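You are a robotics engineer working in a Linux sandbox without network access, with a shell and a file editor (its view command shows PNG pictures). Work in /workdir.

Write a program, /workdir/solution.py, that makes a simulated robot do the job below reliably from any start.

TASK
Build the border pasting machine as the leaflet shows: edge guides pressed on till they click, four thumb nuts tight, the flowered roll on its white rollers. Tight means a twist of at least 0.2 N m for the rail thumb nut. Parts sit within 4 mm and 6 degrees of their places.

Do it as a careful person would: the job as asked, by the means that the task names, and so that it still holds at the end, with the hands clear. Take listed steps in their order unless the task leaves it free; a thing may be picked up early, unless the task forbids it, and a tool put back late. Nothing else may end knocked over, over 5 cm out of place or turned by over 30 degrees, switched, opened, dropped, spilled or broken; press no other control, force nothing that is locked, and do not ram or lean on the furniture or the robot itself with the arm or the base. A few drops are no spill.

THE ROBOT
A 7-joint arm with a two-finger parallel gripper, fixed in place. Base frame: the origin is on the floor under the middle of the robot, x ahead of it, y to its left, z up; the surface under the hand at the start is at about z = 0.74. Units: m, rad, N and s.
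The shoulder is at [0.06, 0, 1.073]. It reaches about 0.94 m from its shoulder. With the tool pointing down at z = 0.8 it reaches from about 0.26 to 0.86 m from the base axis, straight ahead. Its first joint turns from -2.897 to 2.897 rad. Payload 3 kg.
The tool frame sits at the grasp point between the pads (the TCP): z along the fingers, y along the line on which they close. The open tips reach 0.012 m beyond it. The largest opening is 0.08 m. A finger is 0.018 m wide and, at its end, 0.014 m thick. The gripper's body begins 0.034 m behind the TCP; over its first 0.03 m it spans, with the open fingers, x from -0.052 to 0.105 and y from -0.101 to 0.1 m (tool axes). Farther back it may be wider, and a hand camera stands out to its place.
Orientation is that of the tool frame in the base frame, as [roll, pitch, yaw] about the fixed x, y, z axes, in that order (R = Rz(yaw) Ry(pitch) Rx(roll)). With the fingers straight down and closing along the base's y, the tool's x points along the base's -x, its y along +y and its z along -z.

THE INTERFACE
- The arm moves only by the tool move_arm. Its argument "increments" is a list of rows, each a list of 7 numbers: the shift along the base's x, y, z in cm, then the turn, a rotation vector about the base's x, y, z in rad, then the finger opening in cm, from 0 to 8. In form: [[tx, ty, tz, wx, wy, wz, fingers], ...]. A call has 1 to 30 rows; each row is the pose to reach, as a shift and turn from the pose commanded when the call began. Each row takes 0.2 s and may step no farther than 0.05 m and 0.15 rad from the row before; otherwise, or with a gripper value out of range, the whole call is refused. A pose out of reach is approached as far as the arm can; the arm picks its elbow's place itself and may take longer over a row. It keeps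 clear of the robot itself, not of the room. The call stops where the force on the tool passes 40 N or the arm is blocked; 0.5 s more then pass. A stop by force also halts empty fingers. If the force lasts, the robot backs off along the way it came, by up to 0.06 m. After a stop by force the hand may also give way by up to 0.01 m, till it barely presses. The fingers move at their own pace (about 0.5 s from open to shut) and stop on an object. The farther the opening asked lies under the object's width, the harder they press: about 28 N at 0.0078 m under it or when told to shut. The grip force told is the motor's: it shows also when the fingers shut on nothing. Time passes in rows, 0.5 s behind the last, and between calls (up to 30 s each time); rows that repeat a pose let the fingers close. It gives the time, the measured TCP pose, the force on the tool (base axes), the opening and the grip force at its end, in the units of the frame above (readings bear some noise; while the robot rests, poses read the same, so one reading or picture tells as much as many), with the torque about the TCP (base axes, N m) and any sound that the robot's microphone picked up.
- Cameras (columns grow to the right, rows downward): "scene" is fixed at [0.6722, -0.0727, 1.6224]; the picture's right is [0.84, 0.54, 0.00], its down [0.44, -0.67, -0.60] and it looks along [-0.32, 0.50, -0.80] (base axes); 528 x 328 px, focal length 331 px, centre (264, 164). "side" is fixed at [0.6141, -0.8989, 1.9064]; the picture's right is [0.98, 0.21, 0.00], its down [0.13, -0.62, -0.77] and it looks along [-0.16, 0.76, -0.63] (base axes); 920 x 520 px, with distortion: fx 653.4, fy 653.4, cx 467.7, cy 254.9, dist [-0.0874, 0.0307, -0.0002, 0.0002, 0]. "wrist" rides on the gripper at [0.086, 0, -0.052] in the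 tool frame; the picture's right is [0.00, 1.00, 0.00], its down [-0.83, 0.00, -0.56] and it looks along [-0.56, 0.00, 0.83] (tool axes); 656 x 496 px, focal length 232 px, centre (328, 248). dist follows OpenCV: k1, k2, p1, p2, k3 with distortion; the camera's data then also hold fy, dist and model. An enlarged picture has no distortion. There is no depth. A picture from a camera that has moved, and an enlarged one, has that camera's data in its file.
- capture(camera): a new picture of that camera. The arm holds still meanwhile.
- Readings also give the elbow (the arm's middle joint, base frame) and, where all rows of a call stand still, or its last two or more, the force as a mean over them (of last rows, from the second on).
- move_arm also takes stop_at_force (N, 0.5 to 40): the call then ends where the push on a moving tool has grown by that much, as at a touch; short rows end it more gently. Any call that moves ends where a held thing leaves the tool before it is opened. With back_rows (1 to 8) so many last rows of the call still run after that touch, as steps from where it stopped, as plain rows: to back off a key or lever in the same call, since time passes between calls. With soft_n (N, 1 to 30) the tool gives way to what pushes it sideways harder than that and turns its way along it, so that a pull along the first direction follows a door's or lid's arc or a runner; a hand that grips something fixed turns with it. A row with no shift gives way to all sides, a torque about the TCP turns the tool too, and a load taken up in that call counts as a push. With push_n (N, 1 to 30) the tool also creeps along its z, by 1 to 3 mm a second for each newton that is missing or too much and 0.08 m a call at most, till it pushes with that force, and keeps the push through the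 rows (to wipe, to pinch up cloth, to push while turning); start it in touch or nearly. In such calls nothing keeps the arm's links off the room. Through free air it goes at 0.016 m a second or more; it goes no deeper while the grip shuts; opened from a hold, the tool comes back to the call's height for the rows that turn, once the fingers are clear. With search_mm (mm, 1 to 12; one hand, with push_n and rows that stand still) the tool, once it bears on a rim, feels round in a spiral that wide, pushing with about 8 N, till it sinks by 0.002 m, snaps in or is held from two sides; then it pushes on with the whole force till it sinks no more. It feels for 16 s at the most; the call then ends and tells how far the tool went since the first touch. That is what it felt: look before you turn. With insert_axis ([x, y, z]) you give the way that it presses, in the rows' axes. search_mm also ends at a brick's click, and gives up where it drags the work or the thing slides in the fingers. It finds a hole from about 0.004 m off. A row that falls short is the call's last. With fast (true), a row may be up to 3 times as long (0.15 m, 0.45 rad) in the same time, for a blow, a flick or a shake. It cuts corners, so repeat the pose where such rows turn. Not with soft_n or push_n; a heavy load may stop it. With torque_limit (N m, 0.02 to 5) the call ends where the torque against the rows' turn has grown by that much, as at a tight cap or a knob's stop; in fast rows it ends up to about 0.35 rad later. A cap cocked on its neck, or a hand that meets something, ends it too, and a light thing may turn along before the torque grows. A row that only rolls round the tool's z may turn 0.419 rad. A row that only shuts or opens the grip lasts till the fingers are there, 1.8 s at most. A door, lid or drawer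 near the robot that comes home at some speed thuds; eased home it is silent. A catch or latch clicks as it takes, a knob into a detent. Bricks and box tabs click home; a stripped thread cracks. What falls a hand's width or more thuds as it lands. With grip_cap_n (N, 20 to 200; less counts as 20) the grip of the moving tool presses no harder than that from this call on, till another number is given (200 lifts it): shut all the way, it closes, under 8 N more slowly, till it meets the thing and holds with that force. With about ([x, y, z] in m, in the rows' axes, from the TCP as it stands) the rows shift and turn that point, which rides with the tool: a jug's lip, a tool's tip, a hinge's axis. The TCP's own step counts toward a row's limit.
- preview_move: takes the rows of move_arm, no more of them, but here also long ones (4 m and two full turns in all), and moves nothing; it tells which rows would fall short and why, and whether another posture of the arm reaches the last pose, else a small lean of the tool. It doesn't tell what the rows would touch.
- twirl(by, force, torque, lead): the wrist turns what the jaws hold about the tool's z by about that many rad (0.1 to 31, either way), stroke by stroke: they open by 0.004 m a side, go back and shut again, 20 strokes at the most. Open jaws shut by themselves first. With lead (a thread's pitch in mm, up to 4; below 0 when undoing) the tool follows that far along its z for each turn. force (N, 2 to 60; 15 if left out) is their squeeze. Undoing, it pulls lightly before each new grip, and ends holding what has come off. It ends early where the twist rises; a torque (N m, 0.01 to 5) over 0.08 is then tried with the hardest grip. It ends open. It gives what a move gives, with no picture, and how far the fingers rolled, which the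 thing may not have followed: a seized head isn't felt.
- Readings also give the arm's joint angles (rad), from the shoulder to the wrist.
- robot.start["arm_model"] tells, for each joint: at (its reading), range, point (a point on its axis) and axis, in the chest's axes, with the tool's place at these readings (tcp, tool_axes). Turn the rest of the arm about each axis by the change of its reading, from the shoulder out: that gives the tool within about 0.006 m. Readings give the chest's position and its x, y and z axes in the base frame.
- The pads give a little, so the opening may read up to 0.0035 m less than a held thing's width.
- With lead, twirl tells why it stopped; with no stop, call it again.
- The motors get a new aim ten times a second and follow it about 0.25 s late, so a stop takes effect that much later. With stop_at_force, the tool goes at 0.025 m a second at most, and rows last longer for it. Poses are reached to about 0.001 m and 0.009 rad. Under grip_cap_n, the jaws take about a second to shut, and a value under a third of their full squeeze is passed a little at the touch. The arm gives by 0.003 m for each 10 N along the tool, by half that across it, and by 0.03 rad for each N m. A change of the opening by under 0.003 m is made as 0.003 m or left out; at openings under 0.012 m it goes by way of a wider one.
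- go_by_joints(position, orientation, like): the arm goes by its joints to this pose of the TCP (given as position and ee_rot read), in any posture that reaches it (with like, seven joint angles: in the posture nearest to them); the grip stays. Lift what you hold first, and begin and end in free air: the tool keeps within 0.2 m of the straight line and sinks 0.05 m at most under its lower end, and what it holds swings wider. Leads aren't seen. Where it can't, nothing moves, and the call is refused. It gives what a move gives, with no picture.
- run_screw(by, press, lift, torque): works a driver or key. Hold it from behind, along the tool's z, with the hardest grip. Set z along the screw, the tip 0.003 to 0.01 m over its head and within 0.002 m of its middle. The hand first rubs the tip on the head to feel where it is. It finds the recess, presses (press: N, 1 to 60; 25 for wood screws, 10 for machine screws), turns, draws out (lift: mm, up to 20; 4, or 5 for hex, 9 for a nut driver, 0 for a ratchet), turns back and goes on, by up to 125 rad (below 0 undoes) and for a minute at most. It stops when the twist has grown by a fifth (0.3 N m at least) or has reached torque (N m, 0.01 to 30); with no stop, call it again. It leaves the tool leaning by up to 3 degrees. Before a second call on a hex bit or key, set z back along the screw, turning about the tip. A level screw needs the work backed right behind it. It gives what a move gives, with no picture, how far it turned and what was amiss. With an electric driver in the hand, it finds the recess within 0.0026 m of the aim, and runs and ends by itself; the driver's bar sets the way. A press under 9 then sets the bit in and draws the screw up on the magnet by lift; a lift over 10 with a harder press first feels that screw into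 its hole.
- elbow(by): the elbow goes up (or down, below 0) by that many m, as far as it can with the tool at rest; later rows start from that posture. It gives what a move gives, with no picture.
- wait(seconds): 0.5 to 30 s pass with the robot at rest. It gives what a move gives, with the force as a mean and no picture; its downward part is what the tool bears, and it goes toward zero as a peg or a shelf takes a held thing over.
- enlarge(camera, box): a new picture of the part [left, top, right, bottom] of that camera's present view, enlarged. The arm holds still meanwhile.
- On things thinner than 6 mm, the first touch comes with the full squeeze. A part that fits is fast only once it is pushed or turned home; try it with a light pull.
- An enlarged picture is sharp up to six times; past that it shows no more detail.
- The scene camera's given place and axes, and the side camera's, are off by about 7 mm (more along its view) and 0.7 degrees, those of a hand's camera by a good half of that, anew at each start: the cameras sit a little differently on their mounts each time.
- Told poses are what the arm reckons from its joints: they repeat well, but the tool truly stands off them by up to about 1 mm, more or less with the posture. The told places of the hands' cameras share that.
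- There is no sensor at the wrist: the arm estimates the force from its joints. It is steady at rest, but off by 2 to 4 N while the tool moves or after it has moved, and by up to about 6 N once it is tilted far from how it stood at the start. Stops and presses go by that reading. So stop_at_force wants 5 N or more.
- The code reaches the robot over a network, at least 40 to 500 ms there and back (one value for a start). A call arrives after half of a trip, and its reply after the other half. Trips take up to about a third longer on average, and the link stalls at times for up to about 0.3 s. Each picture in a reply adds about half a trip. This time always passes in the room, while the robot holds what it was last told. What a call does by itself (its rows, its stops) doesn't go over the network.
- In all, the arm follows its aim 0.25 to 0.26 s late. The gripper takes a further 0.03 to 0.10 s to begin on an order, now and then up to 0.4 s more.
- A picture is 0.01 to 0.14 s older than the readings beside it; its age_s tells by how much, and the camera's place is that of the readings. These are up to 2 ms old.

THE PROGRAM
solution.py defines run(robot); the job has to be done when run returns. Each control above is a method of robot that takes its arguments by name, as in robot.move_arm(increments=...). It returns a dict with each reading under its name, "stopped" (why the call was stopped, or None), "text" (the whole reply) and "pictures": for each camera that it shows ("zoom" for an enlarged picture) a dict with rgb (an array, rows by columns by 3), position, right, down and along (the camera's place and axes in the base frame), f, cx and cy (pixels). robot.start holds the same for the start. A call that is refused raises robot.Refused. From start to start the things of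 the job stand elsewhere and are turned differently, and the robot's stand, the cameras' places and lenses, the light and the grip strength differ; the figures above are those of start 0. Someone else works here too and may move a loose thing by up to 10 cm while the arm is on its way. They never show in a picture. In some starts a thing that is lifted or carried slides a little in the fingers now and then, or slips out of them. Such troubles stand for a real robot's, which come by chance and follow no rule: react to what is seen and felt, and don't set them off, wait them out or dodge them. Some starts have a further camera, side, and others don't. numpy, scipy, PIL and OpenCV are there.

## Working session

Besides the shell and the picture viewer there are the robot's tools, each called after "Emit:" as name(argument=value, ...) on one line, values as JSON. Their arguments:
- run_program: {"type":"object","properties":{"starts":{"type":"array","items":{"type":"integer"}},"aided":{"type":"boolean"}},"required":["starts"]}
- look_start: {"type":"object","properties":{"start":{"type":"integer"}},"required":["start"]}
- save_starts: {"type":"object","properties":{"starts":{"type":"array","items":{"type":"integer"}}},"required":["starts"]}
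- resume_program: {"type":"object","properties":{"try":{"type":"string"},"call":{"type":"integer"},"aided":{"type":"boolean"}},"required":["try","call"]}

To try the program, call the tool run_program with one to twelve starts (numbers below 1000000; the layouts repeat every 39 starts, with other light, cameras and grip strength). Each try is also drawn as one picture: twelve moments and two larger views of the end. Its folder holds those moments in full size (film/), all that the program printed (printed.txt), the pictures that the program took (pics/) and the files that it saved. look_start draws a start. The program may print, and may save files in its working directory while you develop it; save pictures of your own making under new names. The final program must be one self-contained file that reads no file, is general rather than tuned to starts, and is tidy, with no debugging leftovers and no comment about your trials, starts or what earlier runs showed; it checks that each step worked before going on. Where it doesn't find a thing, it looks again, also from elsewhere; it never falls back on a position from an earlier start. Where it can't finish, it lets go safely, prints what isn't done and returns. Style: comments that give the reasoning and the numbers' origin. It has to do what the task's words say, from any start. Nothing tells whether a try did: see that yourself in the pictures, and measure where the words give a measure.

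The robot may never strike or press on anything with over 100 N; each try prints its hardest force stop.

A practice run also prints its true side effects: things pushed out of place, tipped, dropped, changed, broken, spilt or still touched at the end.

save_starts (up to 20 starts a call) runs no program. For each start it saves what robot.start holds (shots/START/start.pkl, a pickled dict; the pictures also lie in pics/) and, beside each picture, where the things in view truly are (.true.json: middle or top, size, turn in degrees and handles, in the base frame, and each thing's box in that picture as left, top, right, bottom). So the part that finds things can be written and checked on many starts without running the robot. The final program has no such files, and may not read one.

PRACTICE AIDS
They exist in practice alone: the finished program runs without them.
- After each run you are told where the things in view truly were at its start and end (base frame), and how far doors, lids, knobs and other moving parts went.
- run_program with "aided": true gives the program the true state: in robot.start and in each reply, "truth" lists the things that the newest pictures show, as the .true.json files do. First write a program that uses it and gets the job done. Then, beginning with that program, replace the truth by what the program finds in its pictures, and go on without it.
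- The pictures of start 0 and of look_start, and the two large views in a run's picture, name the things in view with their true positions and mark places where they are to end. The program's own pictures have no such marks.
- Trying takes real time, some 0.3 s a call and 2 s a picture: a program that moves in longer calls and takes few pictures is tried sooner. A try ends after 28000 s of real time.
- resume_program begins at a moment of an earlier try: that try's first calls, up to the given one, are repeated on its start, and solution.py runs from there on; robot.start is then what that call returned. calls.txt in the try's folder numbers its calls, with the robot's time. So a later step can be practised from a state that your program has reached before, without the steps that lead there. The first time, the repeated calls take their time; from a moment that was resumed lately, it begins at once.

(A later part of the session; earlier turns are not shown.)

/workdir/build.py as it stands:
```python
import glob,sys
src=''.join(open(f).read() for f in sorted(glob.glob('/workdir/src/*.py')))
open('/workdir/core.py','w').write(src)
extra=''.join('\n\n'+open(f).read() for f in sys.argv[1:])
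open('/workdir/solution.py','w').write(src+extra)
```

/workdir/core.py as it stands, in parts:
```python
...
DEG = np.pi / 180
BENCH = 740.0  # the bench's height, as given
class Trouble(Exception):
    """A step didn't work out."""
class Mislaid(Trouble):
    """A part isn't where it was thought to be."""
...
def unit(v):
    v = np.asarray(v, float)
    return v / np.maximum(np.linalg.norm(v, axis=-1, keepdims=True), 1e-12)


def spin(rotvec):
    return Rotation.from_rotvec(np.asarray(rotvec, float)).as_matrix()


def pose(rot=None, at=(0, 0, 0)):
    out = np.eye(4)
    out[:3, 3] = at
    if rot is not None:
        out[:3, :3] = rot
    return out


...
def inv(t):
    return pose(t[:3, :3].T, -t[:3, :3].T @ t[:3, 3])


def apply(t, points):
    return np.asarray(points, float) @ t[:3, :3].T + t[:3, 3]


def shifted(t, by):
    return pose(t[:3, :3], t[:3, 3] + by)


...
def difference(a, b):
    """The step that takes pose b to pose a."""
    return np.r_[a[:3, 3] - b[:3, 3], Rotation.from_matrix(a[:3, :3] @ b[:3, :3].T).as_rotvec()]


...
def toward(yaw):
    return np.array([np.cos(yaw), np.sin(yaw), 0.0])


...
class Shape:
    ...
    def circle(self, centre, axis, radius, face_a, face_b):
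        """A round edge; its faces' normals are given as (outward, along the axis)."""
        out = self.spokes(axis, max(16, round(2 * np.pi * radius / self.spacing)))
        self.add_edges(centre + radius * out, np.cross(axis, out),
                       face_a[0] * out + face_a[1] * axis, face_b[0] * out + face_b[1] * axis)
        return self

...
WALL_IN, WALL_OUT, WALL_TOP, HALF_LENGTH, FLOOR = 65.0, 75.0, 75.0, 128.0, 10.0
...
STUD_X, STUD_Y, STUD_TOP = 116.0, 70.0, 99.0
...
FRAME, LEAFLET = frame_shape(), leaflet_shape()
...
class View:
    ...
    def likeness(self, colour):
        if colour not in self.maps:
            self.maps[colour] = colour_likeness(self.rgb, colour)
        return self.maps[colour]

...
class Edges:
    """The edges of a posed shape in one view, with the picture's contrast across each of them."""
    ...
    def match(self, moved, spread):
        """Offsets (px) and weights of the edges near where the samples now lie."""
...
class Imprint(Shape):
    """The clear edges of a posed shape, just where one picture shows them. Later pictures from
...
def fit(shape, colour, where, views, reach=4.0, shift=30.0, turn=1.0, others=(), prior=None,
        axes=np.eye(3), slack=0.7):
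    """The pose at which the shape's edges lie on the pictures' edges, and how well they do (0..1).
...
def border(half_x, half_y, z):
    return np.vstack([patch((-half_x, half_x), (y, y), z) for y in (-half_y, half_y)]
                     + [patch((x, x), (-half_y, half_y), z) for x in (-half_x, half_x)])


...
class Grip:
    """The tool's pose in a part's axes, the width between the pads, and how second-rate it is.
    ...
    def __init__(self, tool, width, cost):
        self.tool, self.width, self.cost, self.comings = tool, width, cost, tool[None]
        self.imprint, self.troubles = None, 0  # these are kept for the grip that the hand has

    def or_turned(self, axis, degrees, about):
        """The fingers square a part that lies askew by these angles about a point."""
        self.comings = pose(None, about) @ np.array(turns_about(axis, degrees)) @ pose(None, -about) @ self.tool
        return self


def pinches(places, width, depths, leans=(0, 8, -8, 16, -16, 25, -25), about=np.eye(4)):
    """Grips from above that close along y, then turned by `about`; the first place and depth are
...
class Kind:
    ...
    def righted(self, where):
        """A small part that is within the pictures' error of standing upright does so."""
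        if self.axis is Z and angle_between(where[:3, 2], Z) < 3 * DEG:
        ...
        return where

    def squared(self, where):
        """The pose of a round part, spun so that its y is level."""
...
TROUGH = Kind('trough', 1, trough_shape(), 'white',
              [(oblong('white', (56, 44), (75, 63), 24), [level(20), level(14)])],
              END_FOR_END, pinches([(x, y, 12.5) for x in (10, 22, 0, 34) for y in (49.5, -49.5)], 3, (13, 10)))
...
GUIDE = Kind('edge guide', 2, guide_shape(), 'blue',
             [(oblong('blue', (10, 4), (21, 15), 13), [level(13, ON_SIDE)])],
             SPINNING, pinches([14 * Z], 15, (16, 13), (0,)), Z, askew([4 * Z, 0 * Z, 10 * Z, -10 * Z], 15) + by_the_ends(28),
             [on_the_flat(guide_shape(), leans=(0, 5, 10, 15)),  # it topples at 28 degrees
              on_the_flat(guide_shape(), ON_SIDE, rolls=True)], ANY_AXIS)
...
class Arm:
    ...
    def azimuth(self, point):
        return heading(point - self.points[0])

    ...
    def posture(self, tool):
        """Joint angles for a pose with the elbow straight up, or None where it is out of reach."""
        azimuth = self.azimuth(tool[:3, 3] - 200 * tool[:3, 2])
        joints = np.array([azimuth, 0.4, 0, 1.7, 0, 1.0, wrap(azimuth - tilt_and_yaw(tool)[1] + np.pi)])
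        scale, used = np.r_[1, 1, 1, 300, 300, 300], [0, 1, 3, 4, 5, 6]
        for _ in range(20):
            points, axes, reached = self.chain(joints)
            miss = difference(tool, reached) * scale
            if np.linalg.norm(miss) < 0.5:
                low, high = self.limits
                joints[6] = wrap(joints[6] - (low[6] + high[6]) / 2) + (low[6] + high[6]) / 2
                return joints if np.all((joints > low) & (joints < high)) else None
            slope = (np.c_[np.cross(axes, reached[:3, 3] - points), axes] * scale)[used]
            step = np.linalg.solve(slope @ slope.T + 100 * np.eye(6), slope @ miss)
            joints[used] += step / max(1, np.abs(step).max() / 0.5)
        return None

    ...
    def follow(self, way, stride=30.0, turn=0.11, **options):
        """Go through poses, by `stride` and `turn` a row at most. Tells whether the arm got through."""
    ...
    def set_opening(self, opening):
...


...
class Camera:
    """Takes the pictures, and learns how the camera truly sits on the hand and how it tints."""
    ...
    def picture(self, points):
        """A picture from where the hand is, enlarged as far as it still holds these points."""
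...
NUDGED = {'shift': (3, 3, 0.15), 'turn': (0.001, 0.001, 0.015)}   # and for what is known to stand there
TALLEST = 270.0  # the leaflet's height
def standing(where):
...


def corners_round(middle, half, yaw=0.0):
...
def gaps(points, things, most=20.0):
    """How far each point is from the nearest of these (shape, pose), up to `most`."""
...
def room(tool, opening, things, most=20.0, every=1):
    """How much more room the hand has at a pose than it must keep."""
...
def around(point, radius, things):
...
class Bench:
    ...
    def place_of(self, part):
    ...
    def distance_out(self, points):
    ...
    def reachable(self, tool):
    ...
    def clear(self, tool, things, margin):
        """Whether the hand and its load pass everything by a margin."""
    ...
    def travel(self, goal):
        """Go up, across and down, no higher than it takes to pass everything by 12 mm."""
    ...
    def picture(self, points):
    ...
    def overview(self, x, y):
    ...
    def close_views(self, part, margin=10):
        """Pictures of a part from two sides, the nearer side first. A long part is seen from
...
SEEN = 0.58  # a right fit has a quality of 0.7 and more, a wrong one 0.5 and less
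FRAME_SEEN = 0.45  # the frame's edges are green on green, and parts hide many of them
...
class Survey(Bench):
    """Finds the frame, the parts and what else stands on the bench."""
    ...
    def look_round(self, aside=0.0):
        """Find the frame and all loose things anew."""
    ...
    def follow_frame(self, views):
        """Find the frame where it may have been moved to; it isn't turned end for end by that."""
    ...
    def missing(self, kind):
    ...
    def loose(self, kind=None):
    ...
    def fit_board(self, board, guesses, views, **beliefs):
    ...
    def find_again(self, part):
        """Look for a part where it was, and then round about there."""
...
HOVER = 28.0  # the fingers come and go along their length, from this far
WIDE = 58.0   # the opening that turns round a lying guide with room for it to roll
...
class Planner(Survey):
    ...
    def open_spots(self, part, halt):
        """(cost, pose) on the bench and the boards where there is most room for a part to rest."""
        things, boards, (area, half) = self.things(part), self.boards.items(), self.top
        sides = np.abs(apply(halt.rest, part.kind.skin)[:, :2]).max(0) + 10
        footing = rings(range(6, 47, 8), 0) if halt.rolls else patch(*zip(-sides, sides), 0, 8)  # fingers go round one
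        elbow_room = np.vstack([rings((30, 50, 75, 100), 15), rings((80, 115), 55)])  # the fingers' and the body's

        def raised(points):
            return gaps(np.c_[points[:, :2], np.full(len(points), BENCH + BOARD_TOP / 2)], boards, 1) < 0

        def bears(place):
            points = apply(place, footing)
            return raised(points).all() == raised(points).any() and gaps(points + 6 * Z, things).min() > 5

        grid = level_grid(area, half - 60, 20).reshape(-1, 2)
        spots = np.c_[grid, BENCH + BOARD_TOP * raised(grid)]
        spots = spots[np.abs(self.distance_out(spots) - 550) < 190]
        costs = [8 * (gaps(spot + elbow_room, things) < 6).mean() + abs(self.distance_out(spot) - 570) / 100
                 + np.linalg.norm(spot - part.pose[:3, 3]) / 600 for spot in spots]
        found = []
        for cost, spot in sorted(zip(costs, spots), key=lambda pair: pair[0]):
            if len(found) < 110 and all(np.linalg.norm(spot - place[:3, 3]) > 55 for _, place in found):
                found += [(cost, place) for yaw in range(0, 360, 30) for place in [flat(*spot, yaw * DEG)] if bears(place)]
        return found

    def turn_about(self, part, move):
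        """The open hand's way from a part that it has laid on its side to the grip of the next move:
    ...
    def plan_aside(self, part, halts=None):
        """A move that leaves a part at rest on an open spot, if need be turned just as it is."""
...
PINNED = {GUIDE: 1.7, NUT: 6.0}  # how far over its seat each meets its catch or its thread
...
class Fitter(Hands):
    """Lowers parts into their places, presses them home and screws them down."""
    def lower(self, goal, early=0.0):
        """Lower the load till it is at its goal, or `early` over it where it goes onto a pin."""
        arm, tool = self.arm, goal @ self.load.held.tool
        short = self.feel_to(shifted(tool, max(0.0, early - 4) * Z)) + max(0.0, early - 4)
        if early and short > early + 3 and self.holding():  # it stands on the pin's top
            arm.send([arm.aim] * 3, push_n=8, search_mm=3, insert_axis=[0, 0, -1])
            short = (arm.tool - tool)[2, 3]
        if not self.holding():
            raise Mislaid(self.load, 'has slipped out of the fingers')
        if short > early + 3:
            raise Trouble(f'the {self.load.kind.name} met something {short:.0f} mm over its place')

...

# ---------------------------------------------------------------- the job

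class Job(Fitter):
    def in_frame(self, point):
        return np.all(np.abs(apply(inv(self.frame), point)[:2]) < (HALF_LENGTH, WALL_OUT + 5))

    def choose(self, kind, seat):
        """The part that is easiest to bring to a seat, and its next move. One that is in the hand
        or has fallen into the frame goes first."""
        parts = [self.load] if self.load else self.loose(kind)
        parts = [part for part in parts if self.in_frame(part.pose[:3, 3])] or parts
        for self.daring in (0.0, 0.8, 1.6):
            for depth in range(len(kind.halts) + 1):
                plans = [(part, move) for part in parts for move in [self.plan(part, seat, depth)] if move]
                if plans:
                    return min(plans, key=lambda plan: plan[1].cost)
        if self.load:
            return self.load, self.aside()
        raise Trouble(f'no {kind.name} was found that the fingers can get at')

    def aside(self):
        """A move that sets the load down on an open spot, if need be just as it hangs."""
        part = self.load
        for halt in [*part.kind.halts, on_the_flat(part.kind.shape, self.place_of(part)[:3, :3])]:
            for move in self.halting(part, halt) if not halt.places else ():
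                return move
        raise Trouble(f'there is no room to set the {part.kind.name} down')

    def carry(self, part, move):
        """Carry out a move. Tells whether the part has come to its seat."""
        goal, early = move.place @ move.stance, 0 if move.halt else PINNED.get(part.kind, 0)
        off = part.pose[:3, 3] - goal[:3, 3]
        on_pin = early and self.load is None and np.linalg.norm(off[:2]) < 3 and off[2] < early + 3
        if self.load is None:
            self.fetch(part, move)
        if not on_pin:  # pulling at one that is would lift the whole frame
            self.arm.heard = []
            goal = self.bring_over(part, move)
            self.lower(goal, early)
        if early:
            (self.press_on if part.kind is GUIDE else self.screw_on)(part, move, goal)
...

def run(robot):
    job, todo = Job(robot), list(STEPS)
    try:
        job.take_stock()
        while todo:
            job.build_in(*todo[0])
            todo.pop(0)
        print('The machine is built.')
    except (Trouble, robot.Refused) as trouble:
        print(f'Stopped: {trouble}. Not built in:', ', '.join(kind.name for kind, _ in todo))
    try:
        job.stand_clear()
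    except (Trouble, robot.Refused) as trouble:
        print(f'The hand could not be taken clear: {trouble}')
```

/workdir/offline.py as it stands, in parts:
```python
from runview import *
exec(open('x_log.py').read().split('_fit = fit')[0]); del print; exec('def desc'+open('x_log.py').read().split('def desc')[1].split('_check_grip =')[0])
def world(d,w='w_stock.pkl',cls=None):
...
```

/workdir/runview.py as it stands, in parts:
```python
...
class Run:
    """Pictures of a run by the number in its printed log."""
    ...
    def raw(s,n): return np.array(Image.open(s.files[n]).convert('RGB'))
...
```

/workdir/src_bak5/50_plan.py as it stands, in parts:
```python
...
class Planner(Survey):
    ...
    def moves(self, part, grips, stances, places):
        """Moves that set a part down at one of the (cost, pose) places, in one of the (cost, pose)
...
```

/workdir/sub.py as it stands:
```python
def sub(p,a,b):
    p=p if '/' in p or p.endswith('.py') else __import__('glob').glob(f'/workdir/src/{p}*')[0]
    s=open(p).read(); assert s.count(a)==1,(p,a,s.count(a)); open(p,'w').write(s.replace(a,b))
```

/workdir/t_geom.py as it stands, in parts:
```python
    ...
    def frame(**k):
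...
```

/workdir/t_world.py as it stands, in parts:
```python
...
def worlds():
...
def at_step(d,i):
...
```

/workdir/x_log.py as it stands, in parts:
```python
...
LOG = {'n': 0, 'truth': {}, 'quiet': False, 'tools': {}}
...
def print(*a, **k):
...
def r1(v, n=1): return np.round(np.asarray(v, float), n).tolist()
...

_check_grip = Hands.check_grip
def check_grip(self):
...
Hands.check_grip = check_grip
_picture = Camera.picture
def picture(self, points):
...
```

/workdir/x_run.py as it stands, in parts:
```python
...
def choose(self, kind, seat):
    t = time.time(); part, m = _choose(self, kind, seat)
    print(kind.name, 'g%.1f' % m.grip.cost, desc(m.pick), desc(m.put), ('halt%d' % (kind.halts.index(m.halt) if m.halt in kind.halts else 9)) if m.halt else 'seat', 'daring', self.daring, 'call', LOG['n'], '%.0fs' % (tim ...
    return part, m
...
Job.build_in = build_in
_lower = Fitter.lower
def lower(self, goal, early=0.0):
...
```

```bash
cd /workdir && sed -n '/== step 7/,/== step 8/p' runs/025_start1/log.txt | cut -c1-170 | head -60; cat runs/025_start1/printed.txt | cut -c1-300 | tail; grep -h "not where it was" -B2 -A3 runs/025_start3/log.txt | cut -c1-170
```

```text
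== step 7 edge guide from call 416
edge guide g5.8 [3.2 x0 y-10 o33] [0.0 x0 y20 o36] halt1 daring 0.0 call 416 3s at [263.0, 780.0, 748.0]
   fit check_part blue pic419 n=1 q=0.92 d=[-0.7, -0.6, 0.0] r=[0.3, 0.1, 0.4]
   fit check_part blue pic422 n=2 q=0.89 d=[-0.9, -0.4, -0.1] r=[0.2, 0.1, 0.7]
   grip pic428 q=0.88 d=[-0.0, -0.3, -0.8] r=[2.2, 0.1, -2.7] w=27.4
   grip pic431 q=0.89 d=[-0.0, 0.0, 0.0] r=[-0.0, 0.1, -0.1] w=27.4
   lowered [0.3, 0.3, 0.8] F [1.2, -0.5, 2.0]
   #435 move_arm rows=7 {'fast': True} t=823 z=766.1 F=[0.6, -10.6, 1.9] w=58.5 q3=0.59  
   #437 move_arm rows=5 {} t=826 z=768.9 F=[-0.1, -0.3, -0.1] w=20.4 q3=0.61 stopped in row 3: the force on the tool passed its limit at 56 N (the readings are from af 
   grip pic441 q=0.79 d=[1.0, 0.1, -0.3] r=[0.0, -0.7, 1.5] w=13.7
   grip pic445 q=0.77 d=[0.4, -0.0, -0.2] r=[0.0, 0.3, 0.1] w=13.7
edge guide: the edge guide has slid too far in the fingers
edge guide g0.0 [0.0 x4 y74 o6] [0.3 x-2 y-1 o23] halt1 daring 0.0 call 446 10s at [380.0, 537.0, 756.0]
   grip pic449 q=0.75 d=[-0.0, 0.0, 0.0] r=[-0.0, 0.0, -0.0] w=13.7
edge guide: the arm was held up on its way (None)
edge guide g0.0 [0.0 x24 y59 o6] [0.3 x-2 y-1 o23] halt1 daring 0.0 call 451 4s at [380.0, 537.0, 756.0]
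   grip pic454 q=0.77 d=[0.2, -0.0, -0.1] r=[-0.0, 0.1, -0.0] w=13.7
   grip pic458 q=0.85 d=[-0.5, 0.0, 0.3] r=[-0.0, -0.2, -0.0] w=13.7
   lowered [-0.7, 0.3, 0.1] F [0.4, 1.0, 1.0]
   #462 move_arm rows=3 {'fast': True} t=871 z=755.9 F=[-0.2, 0.4, -0.1] w=57.7 q3=0.72  
   grip pic468 q=0.87 d=[-0.2, -0.0, 0.5] r=[0.1, -0.8, 0.2] w=13.7
   grip pic472 q=0.90 d=[0.1, 0.0, -0.1] r=[-0.1, -0.1, -0.2] w=13.7
   lowered [-0.6, 0.0, 0.1] F [1.1, -0.7, 0.0]
   #480 elbow rows=0 {'by': 0.3} t=903 z=861.0 F=[0.3, -0.3, -0.5] w=23.7 q3=0.15  
   fit recognise blue pic483 n=2 q=0.85 d=[-0.0, -0.0, 0.0] r=[-0.1, 0.0, 17.2]
edge guide g0.0 [0.0 x0 y0 o27] [0.9 x0 y0 o23] seat daring 0.0 call 483 0s at [309.0, 570.0, 762.0]
   fit check_part blue pic486 n=1 q=0.87 d=[0.4, 1.9, -0.3] r=[4.5, 1.2, -0.0]
   fit check_part blue pic489 n=2 q=0.82 d=[0.3, 0.8, 0.3] r=[0.9, 0.1, -0.1]
   grip pic495 q=0.81 d=[-0.4, 0.1, -0.7] r=[0.2, -0.1, -0.0] w=14.1
   fit fit_frame green pic498 n=1 q=0.24 d=[-0.7, 3.5, -0.0] r=[-0.0, -0.0, -1.5]
edge guide: the frame is not where it was
edge guide g0.0 [0.0 x0 y7 o6] [1.3 x0 y0 o20] seat daring 0.0 call 502 0s at [310.0, 571.0, 762.0]
   grip pic505 q=0.90 d=[0.0, -0.0, 0.0] r=[-0.0, -0.0, 0.0] w=14.1
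   fit fit_frame green pic508 n=1 q=0.86 d=[0.4, -1.2, 0.1] r=[-0.0, -0.1, 0.0]
   grip pic510 q=0.88 d=[0.1, 0.0, -0.0] r=[-0.0, 0.2, -0.0] w=14.1
   lowered [0.1, 0.0, 1.7] F [0.1, 0.1, 2.7]
   #517 move_arm rows=3 {} t=966 z=810.9 F=[-4.2, -3.0, 14.0] w=14.1 q3=-0.21  ['heard: snap']
   fit fit_frame green pic526 n=2 q=0.86 d=[0.7, -0.4, -0.0] r=[-0.1, -0.1, -0.0]
   fit check_seat blue pic526 n=2 q=0.83 d=[-0.3, -0.4, 1.3] r=[0.1, -0.3, 0.0]
== step 8 rail from call 526
Stopped: the thumb nut could not be built in. Not built in: thumb nut, thumb nut, thumb nut, flowered roll
   fit check_part blue pic324 n=1 q=0.93 d=[0.1, 0.0, -0.3] r=[-0.8, 0.1, 0.1]
   fit check_part blue pic327 n=2 q=0.53 d=[0.1, -0.1, 0.0] r=[-1.0, 0.1, 0.2]
edge guide: the edge guide is not where it was
   fit recognise blue pic334 n=2 q=0.20 d=[-0.1, 0.1, -0.3] r=[0.3, 3.6, -4.4]
   fit recognise blue pic346 n=2 q=0.88 d=[-0.1, -0.1, 0.2] r=[-26.4, 18.0, -0.1]
edge guide g2.0 [4.4 x0 y-30 o20] [0.1 x-1 y55 o23] halt0 daring 0.0 call 346 3s at [287.0, 766.0, 755.0]
```

```bash
cd /workdir && cat > src/60_handle.py <<'E'


# ---------------------------------------------------------------- taking and setting down

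TOUCH = 7.0  # N; the force reading itself wanders by up to 4 N while the arm moves
SLIDES = [pose(spin(Y * turn * DEG), (x, 0, z))  # ways in which a thing can slide between flat pads
          for x, z, turn in [*itertools.product((0, -6, 6), (0, 5, 10), (0,)),
                             *itertools.product((0,), (0, 6), (-6, 6, -14, 14, -25, 25))]]


def box_round(shape, where, margin):
    low, high = shape.bounds[:, 0].min(0), shape.bounds[:, 1].max(0)
    return apply(where, corners_round((low + high) / 2, (high - low) / 2 + margin))


class Hands(Planner):
    """Carries out moves. What it is about to touch, it first measures with the hand turned as it
    will be at the touch: the arm's own errors are then the same in both, and cancel."""

    def come_over(self, above, check):
        """Go to the pose that `above` gives, by way of one that has the camera over the fingers'
        aim, and `check` at each. The two pictures' rays meet at 35 degrees, which tells the depth."""
        views = []
        for aside, back in [(65, 35), (65, 70), (60, 110), (30, 60)]:
            over = above() @ pose(None, (-aside, 0, -back))
            if self.clear(over, self.things(), 13) and self.reachable(over):
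                self.travel(over)
                check(views)
                break
        self.travel(above())
        check(views)

    def check_part(self, part, views):
        """Add a picture of a loose part to the views, and measure it and its board in them."""
        kind = part.kind
        views.append(self.picture(box_round(kind.shape, part.pose, 18)))
        others = around(part.pose[:3, 3], 200, self.things(part)[1:])
        where, quality = fit(kind.shape, kind.colour, part.pose, views, 5, shift=2, turn=0.03, others=others, slack=0.15)
        if quality < SEEN:
            raise Mislaid(part, 'is not where it was')
        if len(views) > 1:  # one picture alone can mislead
            part.pose = kind.righted(where)
            for board, lying in around(where[:3, 3], 40, self.boards.items()):
                self.fit_board(board, [lying], views, slack=0.15, **NUDGED)

    def check_frame(self, views):
        """Add a picture of the frame to the views, and measure it in them."""
        views.append(self.picture(box_round(FRAME, self.frame, 6)))
        if not self.fit_frame(views):
            self.find_frame_again()
            raise Trouble('the frame is not where it was')

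    def find_frame_again(self):
        self.follow_frame([view for view in [self.overview(*self.frame[:2, 3])] if view])

    def fit_frame(self, views, slack=0.15):
        others = [(part.kind.shape, self.place_of(part)) for part in self.parts if part is not self.load]
        where, quality = fit(FRAME, 'green', standing(self.frame), views, 6,
                             others=around(self.frame[:3, 3], 250, others), slack=slack, **NUDGED)
        if quality > FRAME_SEEN:
            self.frame = where
        return quality > FRAME_SEEN

    def holding(self):
        """Whether the fingers are as far apart as their load is wide. The pads give by up to 3.5,
        and on nothing they shut to 0."""
        width = self.load.held.width
        return max(1.2, width - 4.5) < self.arm.width < width + 2.5

    def load_view(self):
        view = self.camera.picture(box_round(self.load.kind.shape, self.place_of(self.load), 14))
        if not self.holding():
            raise Mislaid(self.load, 'has slipped out of the fingers')
        return view

    def fit_load(self, shape, view, slides, shift, turn):
        """The load's pose and the fit's quality, for the likeliest of these slides in the fingers."""
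        tool, was = self.arm.tool, self.place_of(self.load)

        def merit(found):  # of two that fit alike, the lesser slide is the likelier
            slid = difference(found[0], was)
            return found[1] - 0.005 * np.linalg.norm(slid[:3]) - 0.002 * np.linalg.norm(slid[3:]) / DEG

        return max((fit(shape, self.load.kind.colour, tool @ slide @ inv(tool) @ was, [view], 3, shift=shift,
                        turn=(0.02, turn, 0.02), axes=tool[:3, :3], slack=0.01) for slide in slides), key=merit)

    def learn_grip(self):
        """Keep the look of the load as it sits in the fingers, before it is lifted."""
        kind, grip, view = self.load.kind, self.load.held, self.load_view()
        where, quality = self.fit_load(kind.shape, view, SLIDES[:1], (1, 0.3, 1), 0.02)
        if quality > SEEN:
            grip.tool, grip.imprint = inv(where) @ self.arm.tool, Imprint(view, kind.shape, kind.colour, where)

    def check_grip(self):
        """Measure how the load sits in the hand, where it may have slid."""
        kind, grip, view = self.load.kind, self.load.held, self.load_view()
        for shape, least in [(grip.imprint, SEEN + 0.1), (kind.shape, SEEN)][grip.imprint is None:]:
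            where, quality = self.fit_load(shape, view, SLIDES, (2, 0.3, 2), 0.05)
            if apply(where, grip.tool[:3, 3])[2] > self.arm.tool[2, 3] + 1:  # nothing slides upward
                where, quality = self.fit_load(shape, view, SLIDES[:1], (2, 0.3, 0.05), 0.05)
            if quality > least:
                grip.tool = inv(where) @ self.arm.tool
                return
        raise Mislaid(self.load, 'is not seen in the hand')

    def feel_to(self, tool, stride=1.5):
        """Go straight to a pose so slowly that a touch stops the arm within 2 mm, despite its lag.
        Gives how far it stopped short."""
        way = unit(tool[:3, 3] - self.arm.aim[:3, 3])
        self.arm.follow([tool, tool], stride=stride, stop_at_force=TOUCH)
        return (tool[:3, 3] - self.arm.tool[:3, 3]) @ way

    def reach_in(self, tool):
        """Bring the open fingers down to a pose. Tells whether they got there."""
        arm = self.arm
        arm.follow([tool @ pose(None, (2 - HOVER) * Z)] * 2)
        if self.feel_to(tool, 2) > 2.5:
            return False
        if arm.stopped:
            arm.follow([shifted(arm.tool, 0.6 * Z)] * 2)  # so that the tips don't drag as they close
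        return True

    def fetch(self, part, move):
        arm = self.arm
        on_part = inv(part.pose) @ move.pick.tool
        arm.opening = move.pick.opening
        self.come_over(lambda: part.pose @ on_part @ pose(None, -HOVER * Z), lambda views: self.check_part(part, views))
        tool = part.pose @ on_part
        if room(tool, arm.opening, self.things(part), 0) < -1 - self.daring:
            raise Trouble(f'the {part.kind.name} lies otherwise than was planned for')
        if not self.reach_in(tool):
            self.failed += (tool,)
            raise Mislaid(part, 'could not be reached by the fingers')
        self.grasp(part, move, tool)

    def catch(self, part, move):
        """Let go of a part that has been laid on its side, and take it for the next move. It would
        roll off by some 5 mm a second, so the fingers stay down and turn across it at once."""
        arm, way, pick = self.arm, self.turn_about(part, move), move.onward.pick
        self.let_go(WIDE if way else move.put.opening)
        if not way or not arm.follow([way[0], *way[::4], way[-1]], turn=0.42, fast=True):
            raise Mislaid(part, 'could not be taken anew')
        arm.set_opening(pick.opening)
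        if not arm.follow([pick.tool] * 2, stride=3):
            raise Mislaid(part, 'could not be reached by the fingers')
        self.grasp(part, move.onward, pick.tool)

    def grasp(self, part, move, tool):
        """Close the fingers, which have come to about this pose, on a part."""
        arm = self.arm
        part.held, self.load = Grip(move.grip.tool @ inv(tool) @ arm.tool, move.grip.width, 0), part
        arm.set_opening(move.grip.width - 9)  # the full squeeze comes at 7.8 under the width
        if not self.holding():
            self.failed += (tool,)
            self.let_go(move.pick.opening)
            raise Mislaid(part, 'did not come between the fingers')
        self.learn_grip()

    def lift(self):
        """Raise the load straight up till it is clear of everything."""
        things = self.things()
        rises = (shifted(self.arm.aim, rise * Z) for rise in range(5, 120, 5))
        above = next((tool for tool in rises if self.clear(tool, things, 6)), None)
        if above is None or not self.arm.follow([above, above], stride=8):
            raise Mislaid(self.load, 'could not be lifted')

    def workable(self, goal, move):
        """Whether the hand, as it now holds its load, can set it down at a goal."""
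        tool = goal @ self.load.held.tool
        return room(tool, move.put.opening, self.things(), 0) > -1 - self.daring and self.reachable(tool)

    def bring_over(self, part, move):
        """Carry the load to just over its place. Gives the pose that it is to take there."""
        arm, things = self.arm, self.things()
        self.lift()
        self.check_grip()
        goal = move.place @ move.stance
        rise = next(rise for rise in range(10, 200, 2) if gaps(apply(goal, part.kind.skin) + rise * Z, things, 8).min() >= 8)
        if move.halt is None or move.halt.places:
            in_frame = inv(self.frame) @ goal
            self.come_over(lambda: shifted(self.frame @ in_frame @ part.held.tool, rise * Z), self.check_frame)
            goal = self.frame @ in_frame
        else:
            self.travel(shifted(goal @ part.held.tool, rise * Z))
        self.check_grip()
        if not self.workable(goal, move):
            raise Trouble(f'the {part.kind.name} has slid too far in the fingers')
        arm.follow([shifted(goal @ part.held.tool, (rise - 2) * Z)] * 2)
        return goal

    def let_go(self, opening):
        part = self.load
        part.pose, part.held, self.load = self.place_of(part), None, None
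        self.arm.set_opening(opening)

    def back_off(self):
        self.arm.follow([self.arm.aim @ pose(None, -HOVER * Z)] * 2, stride=8)
E
python - <<'E'
import sys; sys.path.insert(0,'/workdir')
from sub import sub
s=open('/workdir/src/70_job.py').read()
head=s[:s.index('# ---------------------------------------------------------------- the job')]
tail=s[s.index('def run(robot):'):]
job='''# ---------------------------------------------------------------- the job

STUDS = np.array([(x, y, WALL_TOP) for x in (-STUD_X, STUD_X) for y in (-STUD_Y, STUD_Y)])
WALL_GRIPS = [grip.or_turned(Z, (0, 180), grip.tool[:3, 3])  # between the slots, where no part is in the way
              for grip in pinches([(x, y, WALL_TOP) for x in (2, -67, 97) for y in (-STUD_Y, STUD_Y)], 10, (13,), (0,))]
FARTHEST = 790.0  # from the shoulder; pointing straight down, the tool reaches 800


class Job(Fitter):
    def in_frame(self, point):
        return np.all(np.abs(apply(inv(self.frame), point)[:2]) < (HALF_LENGTH, WALL_OUT + 5))

    def way_nearer(self):
        """A free slide of the frame that brings all its studs 15 mm within reach, if they aren't in reach."""
        studs = apply(self.frame, STUDS)
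        excess = self.distance_out(studs).max() - FARTHEST
        inward = self.arm.azimuth(studs[self.distance_out(studs).argmax()]) + np.pi
        things = [*self.fixtures[1:], *self.boards.items(), *((part.kind.shape, part.pose) for part in self.loose())]
        foot = apply(self.frame, border(HALF_LENGTH, 80, 5))
        for turn in np.array([0, 20, -20, 40, -40, 55, -55]) * DEG if excess > 0 else ():
            slide = toward(inward + turn) * (excess + 15) / np.cos(turn)
            if all(gaps(foot + share * slide, things).min() > 2 for share in (0.25, 0.5, 0.75, 1)):
                return slide
        return None

    def draw_frame_near(self):
        """A nut can only be turned from straight above, so the frame is drawn up by a wall if need be."""
        arm, things, slide = self.arm, self.things(), self.way_nearer()
        holds = [self.hold((FRAME, self.frame), self.frame @ tool, grip.width, (4, 2.5), things)
                 for grip in WALL_GRIPS for tool in grip.comings] if slide is not None else []
        for hold in sorted(filter(None, holds), key=lambda hold: hold.cost)[:1]:
            on_frame, arm.opening = inv(self.frame) @ hold.tool, hold.opening
            self.come_over(lambda: self.frame @ on_frame @ pose(None, -HOVER * Z), self.check_frame)
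            if self.reach_in(self.frame @ on_frame):
                arm.set_opening(0)
                start = arm.tool
                arm.follow([shifted(arm.aim, slide)] * 2, stride=3)
                self.frame = shifted(self.frame, arm.tool[:3, 3] - start[:3, 3])
                arm.set_opening(hold.opening)
            self.back_off()
            self.find_frame_again()

    def choose(self, kind, seat):
        """The part that is easiest to bring to a seat, or else one that is in its way, and that
        part's next move. One that is in the hand or has fallen into the frame goes first."""
        if self.load and (self.load.kind is not kind or self.load.held.troubles > 1):
            return self.load, self.aside()
        parts = [self.load] if self.load else self.loose(kind)
        parts = [part for part in parts if self.in_frame(part.pose[:3, 3])] or parts
        for self.daring in (0.0, 0.8, 1.6):
            for depth in range(len(kind.halts) + 1):
                plans = [(part, move) for part in parts for move in [self.plan(part, seat, depth)] if move]
                if plans:
                    return min(plans, key=lambda plan: plan[1].cost)
            for plan in filter(None, map(self.make_way, () if self.load else parts)):
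                return plan
        if self.load:
            return self.load, self.aside()
        raise Trouble(f'no {kind.name} was found that the fingers can get at')

    def aside(self):
        """A move that sets the load down on an open spot."""
        for self.daring in (0.0, 1.6):
            move = self.plan_aside(self.load)
            if move:
                return move
        raise Trouble(f'there is no room to set the {self.load.kind.name} down')

    def carry(self, part, move):
        """Carry out a move. Tells whether the part has come to its seat."""
        goal, early = move.place @ move.stance, 0 if move.halt else PINNED.get(part.kind, 0)
        off = part.pose[:3, 3] - goal[:3, 3]
        on_pin = early and self.load is None and np.linalg.norm(off[:2]) < 3 and off[2] < early + 3
        if self.load is None:
            self.fetch(part, move)
        if not on_pin:  # pulling at one that is would lift the whole frame
            self.arm.heard = []
            goal = self.bring_over(part, move)
            self.lower(goal, early)
        if early:
            (self.press_on if part.kind is GUIDE else self.screw_on)(part, move, goal)
            return True
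        if move.onward and move.halt.rolls:
            self.catch(part, move)
            return self.carry(part, move.onward)
        self.let_go(move.put.opening)
        self.back_off()
        if move.halt:
            part.pose = part.kind.squared(move.place @ move.halt.rest)
            self.find_again(part)
        return move.halt is None

    def check_seat(self, part, seat):
        """Measure a part against its seat; the limits leave room for the measurement's own error."""
        kind, part.pose = part.kind, self.frame @ seat
        views = self.close_views(part, 60)
        self.fit_frame(views, 0.7)
        goal = self.frame @ seat
        part.pose, quality = fit(kind.shape, kind.colour, goal, views, 4, shift=2, turn=0.03, others=self.things(part)[1:])
        off = difference(part.pose, goal)
        if kind.axis is not None:
            off[3:] = np.cross(off[3:], goal[:3, :3] @ kind.axis)
        if quality < SEEN or np.linalg.norm(off[:3]) > 3.2 or np.linalg.norm(off[3:]) > 4.5 * DEG:
            raise Mislaid(part, 'is not in its place')
        part.seat = seat

    def get_clear(self):
        """Draw the hand back along its fingers, or lift its load, till it is free to travel."""
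        arm = self.arm
        arm.aim = arm.tool
        if self.load and not self.holding():
            self.let_go(arm.width + 20)
        if self.load:
            self.lift()
        elif not self.clear(arm.tool, self.things(), 13):
            self.back_off()

    def recover(self, trouble):
        """Get free, and look for the part that was lost track of."""
        load, lost = self.load, trouble.part if isinstance(trouble, Mislaid) else None
        self.get_clear()
        if self.load:
            self.load.held.troubles += 1
        elif lost or load:
            self.find_again(lost or load)

    def build_in(self, kind, seat):
        """Go on till a part of this kind is in this seat. A trouble leads to a new look and plan,
        and every third one to a look round the whole bench."""
        trouble, troubles, looks = None, 0, [0, 60, -60]
        for _ in range(16):
            try:
                if trouble:
                    trouble, last = None, trouble
                    self.recover(last)
                while self.load is None and (self.missing(kind) or troubles >= 3):
                    if not looks:
                        break
                    troubles = 0
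                    self.look_round(looks.pop(0))
                if self.load is None:
                    self.draw_frame_near()
                part, move = self.choose(kind, seat)
                if self.carry(part, move):
                    return self.check_seat(part, seat)
            except Trouble as new:
                trouble, troubles = new, troubles + 1
                print(f'{kind.name}: {trouble}')
        raise Trouble(f'the {kind.name} could not be built in')

    def stand_clear(self):
        """Leave the hand empty and well over everything."""
        self.get_clear()
        if self.load:
            self.carry(self.load, self.aside())
        self.arm.follow([shifted(self.arm.aim, max(0, BENCH + TALLEST - self.arm.aim[2, 3]) * Z)])


'''
open('/workdir/src/70_job.py','w').write(head+job+tail)
sub('70','''        if short > early + 3:
            raise''','''        if short > (early + 3 if early else 6):  # it may have slid that far unseen; a rib of the floor is 8 high
            raise''')
E
python build.py && python -m pyflakes core.py
```

```text
python3.13: No module named pyflakes
```

```bash
cd /workdir && python - <<'E'
import sys; sys.path.insert(0,'/workdir')
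from sub import sub
sub('60','''        things = self.things()
        rises = (shifted(self.arm.aim, rise * Z) for rise in range(5, 120, 5))
        above = next((tool for tool in rises if self.clear(tool, things, 6)), None)
        if above is None or not self.arm.follow([above, above], stride=8):
            raise Mislaid(self.load, 'could not be lifted')
''','''        arm, part, things, start = self.arm, self.load, self.things(), self.arm.aim
        rises = [shifted(start, rise * Z) for rise in range(5, 120, 5)]
        above = next((tool for tool in rises if self.clear(tool, things, 6)), rises[-1])
        if not arm.follow([above, above], stride=8) and self.holding():  # it is caught on something
            self.feel_to(start)
            self.let_go(part.held.width + 8)
            raise Mislaid(part, 'could not be lifted')
''')
sub('60','''        raise Mislaid(self.load, 'is not seen in the hand')
''','''        if not grip.given_up:
            raise Mislaid(self.load, 'is not seen in the hand')
''')
sub('28','''        self.imprint, self.troubles = None, 0  # these are kept for the grip that the hand has
''','''        self.imprint, self.troubles = None, 0  # these are kept for the grip that the hand has

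    @property
    def given_up(self):
        """After two troubles a part is set down, to be looked at and taken anew."""
        return self.troubles >= 2
''')
sub('70','self.load.held.troubles > 1)','self.load.held.given_up)')
sub('70','''            raise Trouble(f'the {self.load.kind.name} met''','''            self.failed += (tool,)
            raise Trouble(f'the {self.load.kind.name} met''')
sub('50','''                 + np.linalg.norm(spot - part.pose[:3, 3]) / 600 for spot in spots]''','''                 + np.linalg.norm(spot - part.pose[:3, 3]) / 600
                 + 4 * any(np.linalg.norm(spot - tool[:3, 3]) < 60 for tool in self.failed) for spot in spots]''')
sub('70','''        arm, things, slide = self.arm, self.things(), self.way_nearer()
        holds = [self.hold((FRAME, self.frame), self.frame @ tool, grip.width, (4, 2.5), things)''','''        arm, things, slide, self.daring = self.arm, self.things(), self.way_nearer(), 0.0
        holds = [self.hold((FRAME, self.frame), self.frame @ tool, grip.width, (7, 4, 2.5), things)''')
sub('70','''        for _ in range(16):
            try:''','''        for _ in range(20):
            try:''')
sub('70','''                while self.load is None and (self.missing(kind) or troubles >= 3):
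                    if not looks:
                        break
''','''                while self.load is None and looks and (self.missing(kind) or troubles >= 3):
''')
sub('70','''                print(f'{kind.name}: {trouble}')
''','''                print(f'{kind.name}: {trouble}')
                if troubles > 5:
                    break
''')
sub('70','''        self.get_clear()
        if self.load:
            self.carry(self.load, self.aside())
        self.arm.follow''','''        for _ in range(3):
            try:
                self.get_clear()
                if self.load:
                    self.load.held.troubles += 2
                    self.carry(self.load, self.aside())
            except Trouble as trouble:
                print(f'Clearing the hand: {trouble}')
        if self.load:  # with no open spot to be had, it is lowered onto what lies under it
            self.feel_to(shifted(self.arm.aim, (BENCH - self.arm.aim[2, 3]) * Z))
            self.let_go(self.arm.width + 8)
            self.back_off()
        self.arm.follow''')
sub('60',"self.let_go(part.held.width + 8)","self.let_go(arm.width + 8)")
s=open('x_log.py').read()
a=s.index('_check_grip = Hands.check_grip'); b=s.index('_picture = Camera.picture')
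s=s[:a]+'''_fit_load = Hands.fit_load
def fit_load(self, shape, view, slides, shift, turn):
    w, q = _fit_load(self, shape, view, slides, shift, turn); d = difference(inv(self.arm.tool) @ w, inv(self.load.held.tool))
    how = 'learn' if shift[0] == 1 else ('imprint' if isinstance(shape, Imprint) else 'model') + ('' if shift[2] == 2 else '-fixed')
    print(f"   grip pic{LOG['pic']} q={q:.2f} d={r1(d[:3])} r={r1(d[3:] / DEG)} w={self.arm.width:.1f} {how}")
    return w, q
Hands.fit_load = fit_load
_fit_board = Survey.fit_board
def fit_board(self, board, guesses, views, **k):
    was = self.boards.get(board); _fit_board(self, board, guesses, views, **k)
    if was is not None and self.boards[board] is not was: print('   board', r1(difference(self.boards[board], was)[[0, 1, 5]] * [1, 1, 57.3]))
Survey.fit_board = fit_board
'''+s[b:]
open('x_log.py','w').write(s)
s=open('x_run.py').read()
s=s.replace("print(kind.name, 'g%.1f'","kind = part.kind; print(kind.name, 'g%.1f'").replace("_lower = Fitter.lower","""_way_nearer = Job.way_nearer
def way_nearer(self):
    s = _way_nearer(self); r = self.distance_out(apply(self.frame, STUDS)).max()
    if r > FARTHEST: print('draw: r %.0f' % r, s if s is None else r1(s), 'call', LOG['n'])
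    return s
Job.way_nearer = way_nearer
_lower = Fitter.lower""")
open('x_run.py','w').write(s)
E
python build.py && cat > /tmp/d.py <<'E'
import sys; sys.path.insert(0,'/workdir')
from t_world import *
W=worlds()
for s in (1,14,17,34):
    b=at_step(W[s],0); sl=b.way_nearer(); things=b.things()
    H=[b.hold((FRAME, b.frame), b.frame @ tool, grip.width, (7,4, 2.5), things) for grip in WALL_GRIPS for tool in grip.comings]
    print(s, round(b.distance_out(apply(b.frame,STUDS)).max()), sl, [round(h.cost,1) if h else None for h in H])
    b=at_step(W[s],10); things=b.things()
    print('    ',[round(h.cost,1) if h else None for h in [b.hold((FRAME, b.frame), b.frame @ tool, grip.width, (7,4, 2.5), things) for grip in WALL_GRIPS for tool in grip.comings]])
E
python /tmp/d.py
```

```text
1 806 [-25.74459224 -18.0561042    0.        ] [np.float64(0.1), np.float64(0.5), np.float64(0.1), np.float64(0.5), np.float64(0.1), np.float64(0.6), np.float64(0.1), np.float64(0.6), np.float64(1.6), np.float64(0.4), np.float64(1.6), np.float64(0.5)]
     [None, None, None, None, None, None, None, None, None, None, None, None]
14 805 [-16.0042632  -25.47484843   0.        ] [np.float64(0.0), np.float64(0.6), np.float64(0.0), np.float64(0.6), np.float64(0.0), np.float64(0.7), np.float64(0.0), np.float64(0.7), np.float64(1.6), np.float64(0.5), np.float64(1.6), np.float64(0.6)]
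     [None, None, None, None, None, None, None, None, None, None, None, None]
17 799 [-12.71535191 -20.13016648   0.        ] [np.float64(0.1), np.float64(0.5), np.float64(0.1), np.float64(0.5), np.float64(0.1), np.float64(0.5), np.float64(0.1), np.float64(0.5), np.float64(1.6), np.float64(0.4), np.float64(1.6), np.float64(0.5)]
     [None, None, None, None, None, None, None, None, None, None, None, None]
34 783 None [np.float64(0.1), np.float64(0.5), np.float64(0.1), np.float64(0.6), np.float64(0.1), np.float64(0.5), np.float64(0.1), np.float64(0.6), np.float64(1.6), np.float64(0.5), np.float64(1.6), np.float64(0.6)]
     [None, None, None, None, None, None, None, None, None, None, None, None]
```

```bash
cd /workdir && python - <<'E'
import sys; sys.path.insert(0,'/workdir')
from sub import sub
sub('70','(7, 4, 2.5)','(4, 2.5)')
sub('70','key=lambda hold: hold.cost)[:1]','key=lambda hold: hold.cost + self.distance_out(hold.tool[:3, 3]) / 200)[:1]')
E
python build.py; sed -n '/== step 0/,/== step 1/p' runs/025_start4/log.txt | cut -c1-150 | head -30; cat runview.py; cat > /tmp/d.py <<'E'
import sys; sys.path.insert(0,'/workdir')
from t_world import *
b=world('025_start4','w_stock.pkl',Job); R=Run('025_start4'); p=b.loose(TROUGH)[0]; v=R(142)
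others=around(p.pose[:3,3],200,b.things(p)[1:])
w,q=fit(TROUGH.shape,'white',p.pose,[v],5,shift=2,turn=.03,others=others,slack=.15); print(q,difference(w,p.pose))
e=Edges(v,TROUGH.shape,'white',w,1.0,others); o,wt,wd=e.match(np.zeros(e.count),.35)
im=R.raw(142).copy()
for px,a in zip(e.pixels,wt*(abs(o)<wd)): cv2.circle(im,(int(px[0]),int(px[1])),1,(0,200,0) if a>.5 else (255,0,0),-1)
lk=np.dstack([v.likeness('white')*255]*3).astype(np.uint8)
Image.fromarray(np.hstack([im,lk])).save('v/m.png'); print(v.rgb[250,330],v.rgb[20,20],b.camera.balance)
E
python /tmp/d.py
```

```text
== step 0 trough from call 138
   stock {} boards 2 fixtures 3 mount [2.0, 3.9, -4.5, -0.1, 0.2, 0.1]
trough g0.0 [0.1 x0 y0 o15] [0.1 x0 y0 o13] seat daring 0.0 call 138 0s at [680.0, 245.0, 761.0]
   fit check_part white pic142 n=1 q=0.28 d=[0.6, -0.2, -0.5] r=[-0.2, -0.3, -0.1]
trough: the trough is not where it was
   fit recognise white pic149 n=2 q=0.96 d=[-0.0, 0.0, 0.0] r=[-0.0, 0.0, -0.0]
trough g0.0 [0.1 x0 y0 o15] [0.1 x0 y0 o13] seat daring 0.0 call 149 0s at [680.0, 245.0, 761.0]
   fit check_part white pic153 n=1 q=0.28 d=[0.6, -0.3, -0.5] r=[-0.3, -0.3, -0.1]
trough: the trough is not where it was
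   fit recognise white pic160 n=2 q=0.96 d=[-0.0, 0.0, 0.0] r=[0.0, -0.0, 0.0]
trough g0.0 [0.1 x0 y0 o15] [0.1 x0 y0 o13] seat daring 0.0 call 160 0s at [680.0, 245.0, 762.0]
   fit check_part white pic164 n=1 q=0.28 d=[0.7, -0.3, -0.5] r=[-0.2, -0.3, -0.1]
trough: the trough is not where it was
   fit recognise white pic171 n=2 q=0.96 d=[0.0, 0.0, 0.0] r=[-0.0, 0.0, 0.0]
trough g0.0 [0.1 x0 y0 o15] [0.1 x0 y0 o13] seat daring 0.0 call 171 0s at [680.0, 245.0, 761.0]
   fit check_part white pic175 n=1 q=0.83 d=[0.7, -0.2, -0.5] r=[-0.2, -0.2, -0.1]
   fit check_part white pic178 n=2 q=0.87 d=[0.8, -0.7, -0.3] r=[0.2, -0.1, 0.0]
   grip pic184 q=0.89 d=[0.5, -0.6, -0.6] r=[-1.6, -0.1, -0.1] w=2.4
   fit fit_frame green pic187 n=1 q=0.83 d=[0.3, -0.2, 0.0] r=[0.0, -0.0, -0.0]
   fit fit_frame green pic190 n=2 q=0.84 d=[0.0, -0.0, 0.1] r=[0.1, 0.1, -0.0]
   grip pic192 q=0.85 d=[0.2, -0.3, -0.4] r=[0.8, -0.2, 0.3] w=2.4
   lowered [0.2, 0.4, 2.3] F [-1.6, -1.5, 4.3]
   fit fit_frame green pic203 n=2 q=0.84 d=[0.3, 0.1, 0.0] r=[0.1, -0.0, 0.0]
   fit check_seat white pic203 n=2 q=0.93 d=[-0.5, 0.2, 1.6] r=[0.1, -0.0, 0.2]
== step 1 paste roller from call 203
from core import *
import core,dev,time,glob,pickle
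from PIL import Image
from tools_montage import montage
from t_truth import truth
exec(open('dbg.py').read())
class Run:
    """Pictures of a run by the number in its printed log."""
    def __init__(s,d,state='w_stock.pkl'):
        d=d if '/' in d else 'runs/'+d
        s.d=d; s.st=pickle.load(open(state if '/' in state else d+'/'+state,'rb')); s.tools=pickle.load(open(d+'/tools.pkl','rb'))
        files=sorted(glob.glob(d+'/pics/*_zoom.png'),key=lambda f:int(f.split('/')[-1].split('_')[0]))
        s.files=dict(zip(s.tools,files[len(files)-len(s.tools):]))
    def __call__(s,n):
        st=s.st; v=View(dev.load(s.files[n]),st['balance']); p,r,w=s.tools[n]
        v.tool=pose(Rotation.from_euler('xyz',r).as_matrix(),np.array(p)*1000); v.told=v.tool@st['seat']; v.camera=v.told@st['mount']
        v.screens=[(fingers_shape(w*1000),v.tool),(PALM,v.tool)]; return v
    def raw(s,n): return np.array(Image.open(s.files[n]).convert('RGB'))
    def parts(s,kind): return [w for k,w,_ in s.st['parts'] if KINDS[k] is kind]
def show(ims,out='v/m.png',cols=3,size=None,labels=None):
    montage([Image.fromarray(i) for i in ims],out,cols,size,labels)
if __name__=='__main__':
    import sys
    R=Run(sys.argv[1]); ns=[int(a) for a in sys.argv[2:]]; show([R.raw(n) for n in ns],cols=min(4,len(ns)),size=(492,372),labels=ns)
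0.28491630209605473 [ 0.62766299 -0.23229466 -0.45973054 -0.00342472 -0.00554047 -0.00132821]
[241.76987 244.76755 236.46451] [ 95.51708  109.72688  105.828125] [1.00707767 1.         1.01077765]
```

View /workdir/v/m.png

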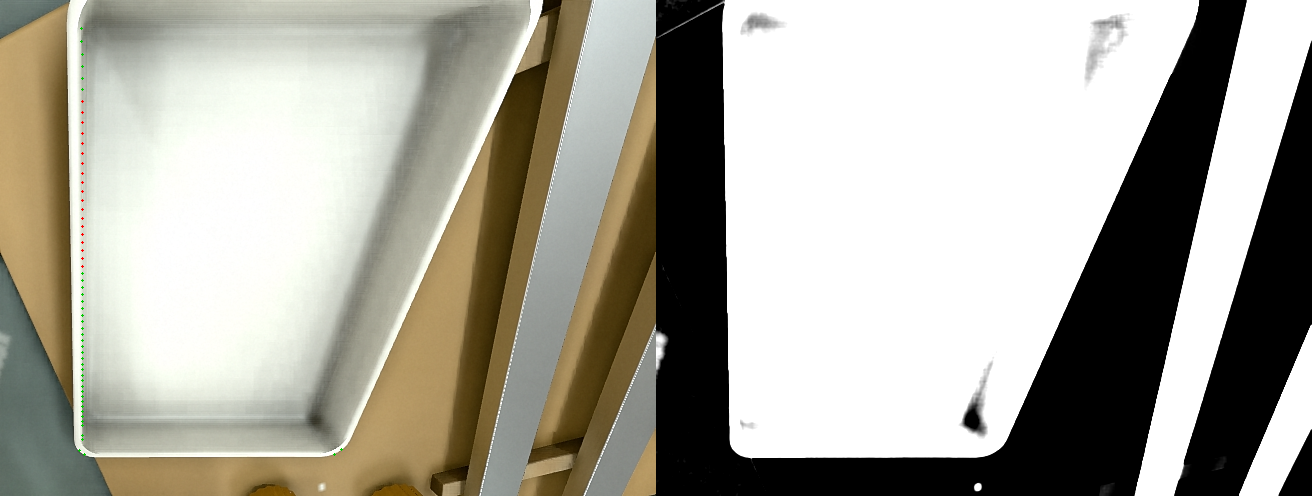

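```bash
cd /workdir && python - <<'E'
import sys; sys.path.insert(0,'/workdir')
from sub import sub
sub('15','np.full(len(ring), 12.3)','np.full(len(ring), 12.35)')
E
python build.py; python /tmp/d.py; python build.py x_log.py x_run.py; python -c "
import ast,sys
src=open('/workdir/core.py').read(); t=ast.parse(src)
import builtins
defined=set(dir(builtins))
for n in ast.walk(t):
    if isinstance(n,(ast.FunctionDef,ast.ClassDef)): defined.add(n.name)
    elif isinstance(n,ast.Name) and isinstance(n.ctx,ast.Store): defined.add(n.id)
    elif isinstance(n,ast.arg): defined.add(n.arg)
    elif isinstance(n,ast.alias): defined.add((n.asname or n.name).split('.')[0])
    elif isinstance(n,ast.ExceptHandler) and n.name: defined.add(n.name)
print({n.id for n in ast.walk(t) if isinstance(n,ast.Name)}-defined)
attrs={n.attr for n in ast.walk(t) if isinstance(n,ast.Attribute) and isinstance(n.value,ast.Name) and n.value.id=='self' and isinstance(n.ctx,ast.Load)}
st={n.attr for n in ast.walk(t) if isinstance(n,ast.Attribute) and isinstance(n.ctx,ast.Store)}
print(attrs-st-defined)
"; cp -r src src_bak6
```

```text
0.9394852789847639 [ 1.22793440e+00 -5.20879384e-01 -3.96452886e-01  8.21657557e-04
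  2.23234375e-03  1.04361400e-03]
[241.76987 244.76755 236.46451] [ 95.51708  109.72688  105.828125] [1.00707767 1.         1.01077765]
{'r1'}
set()
```

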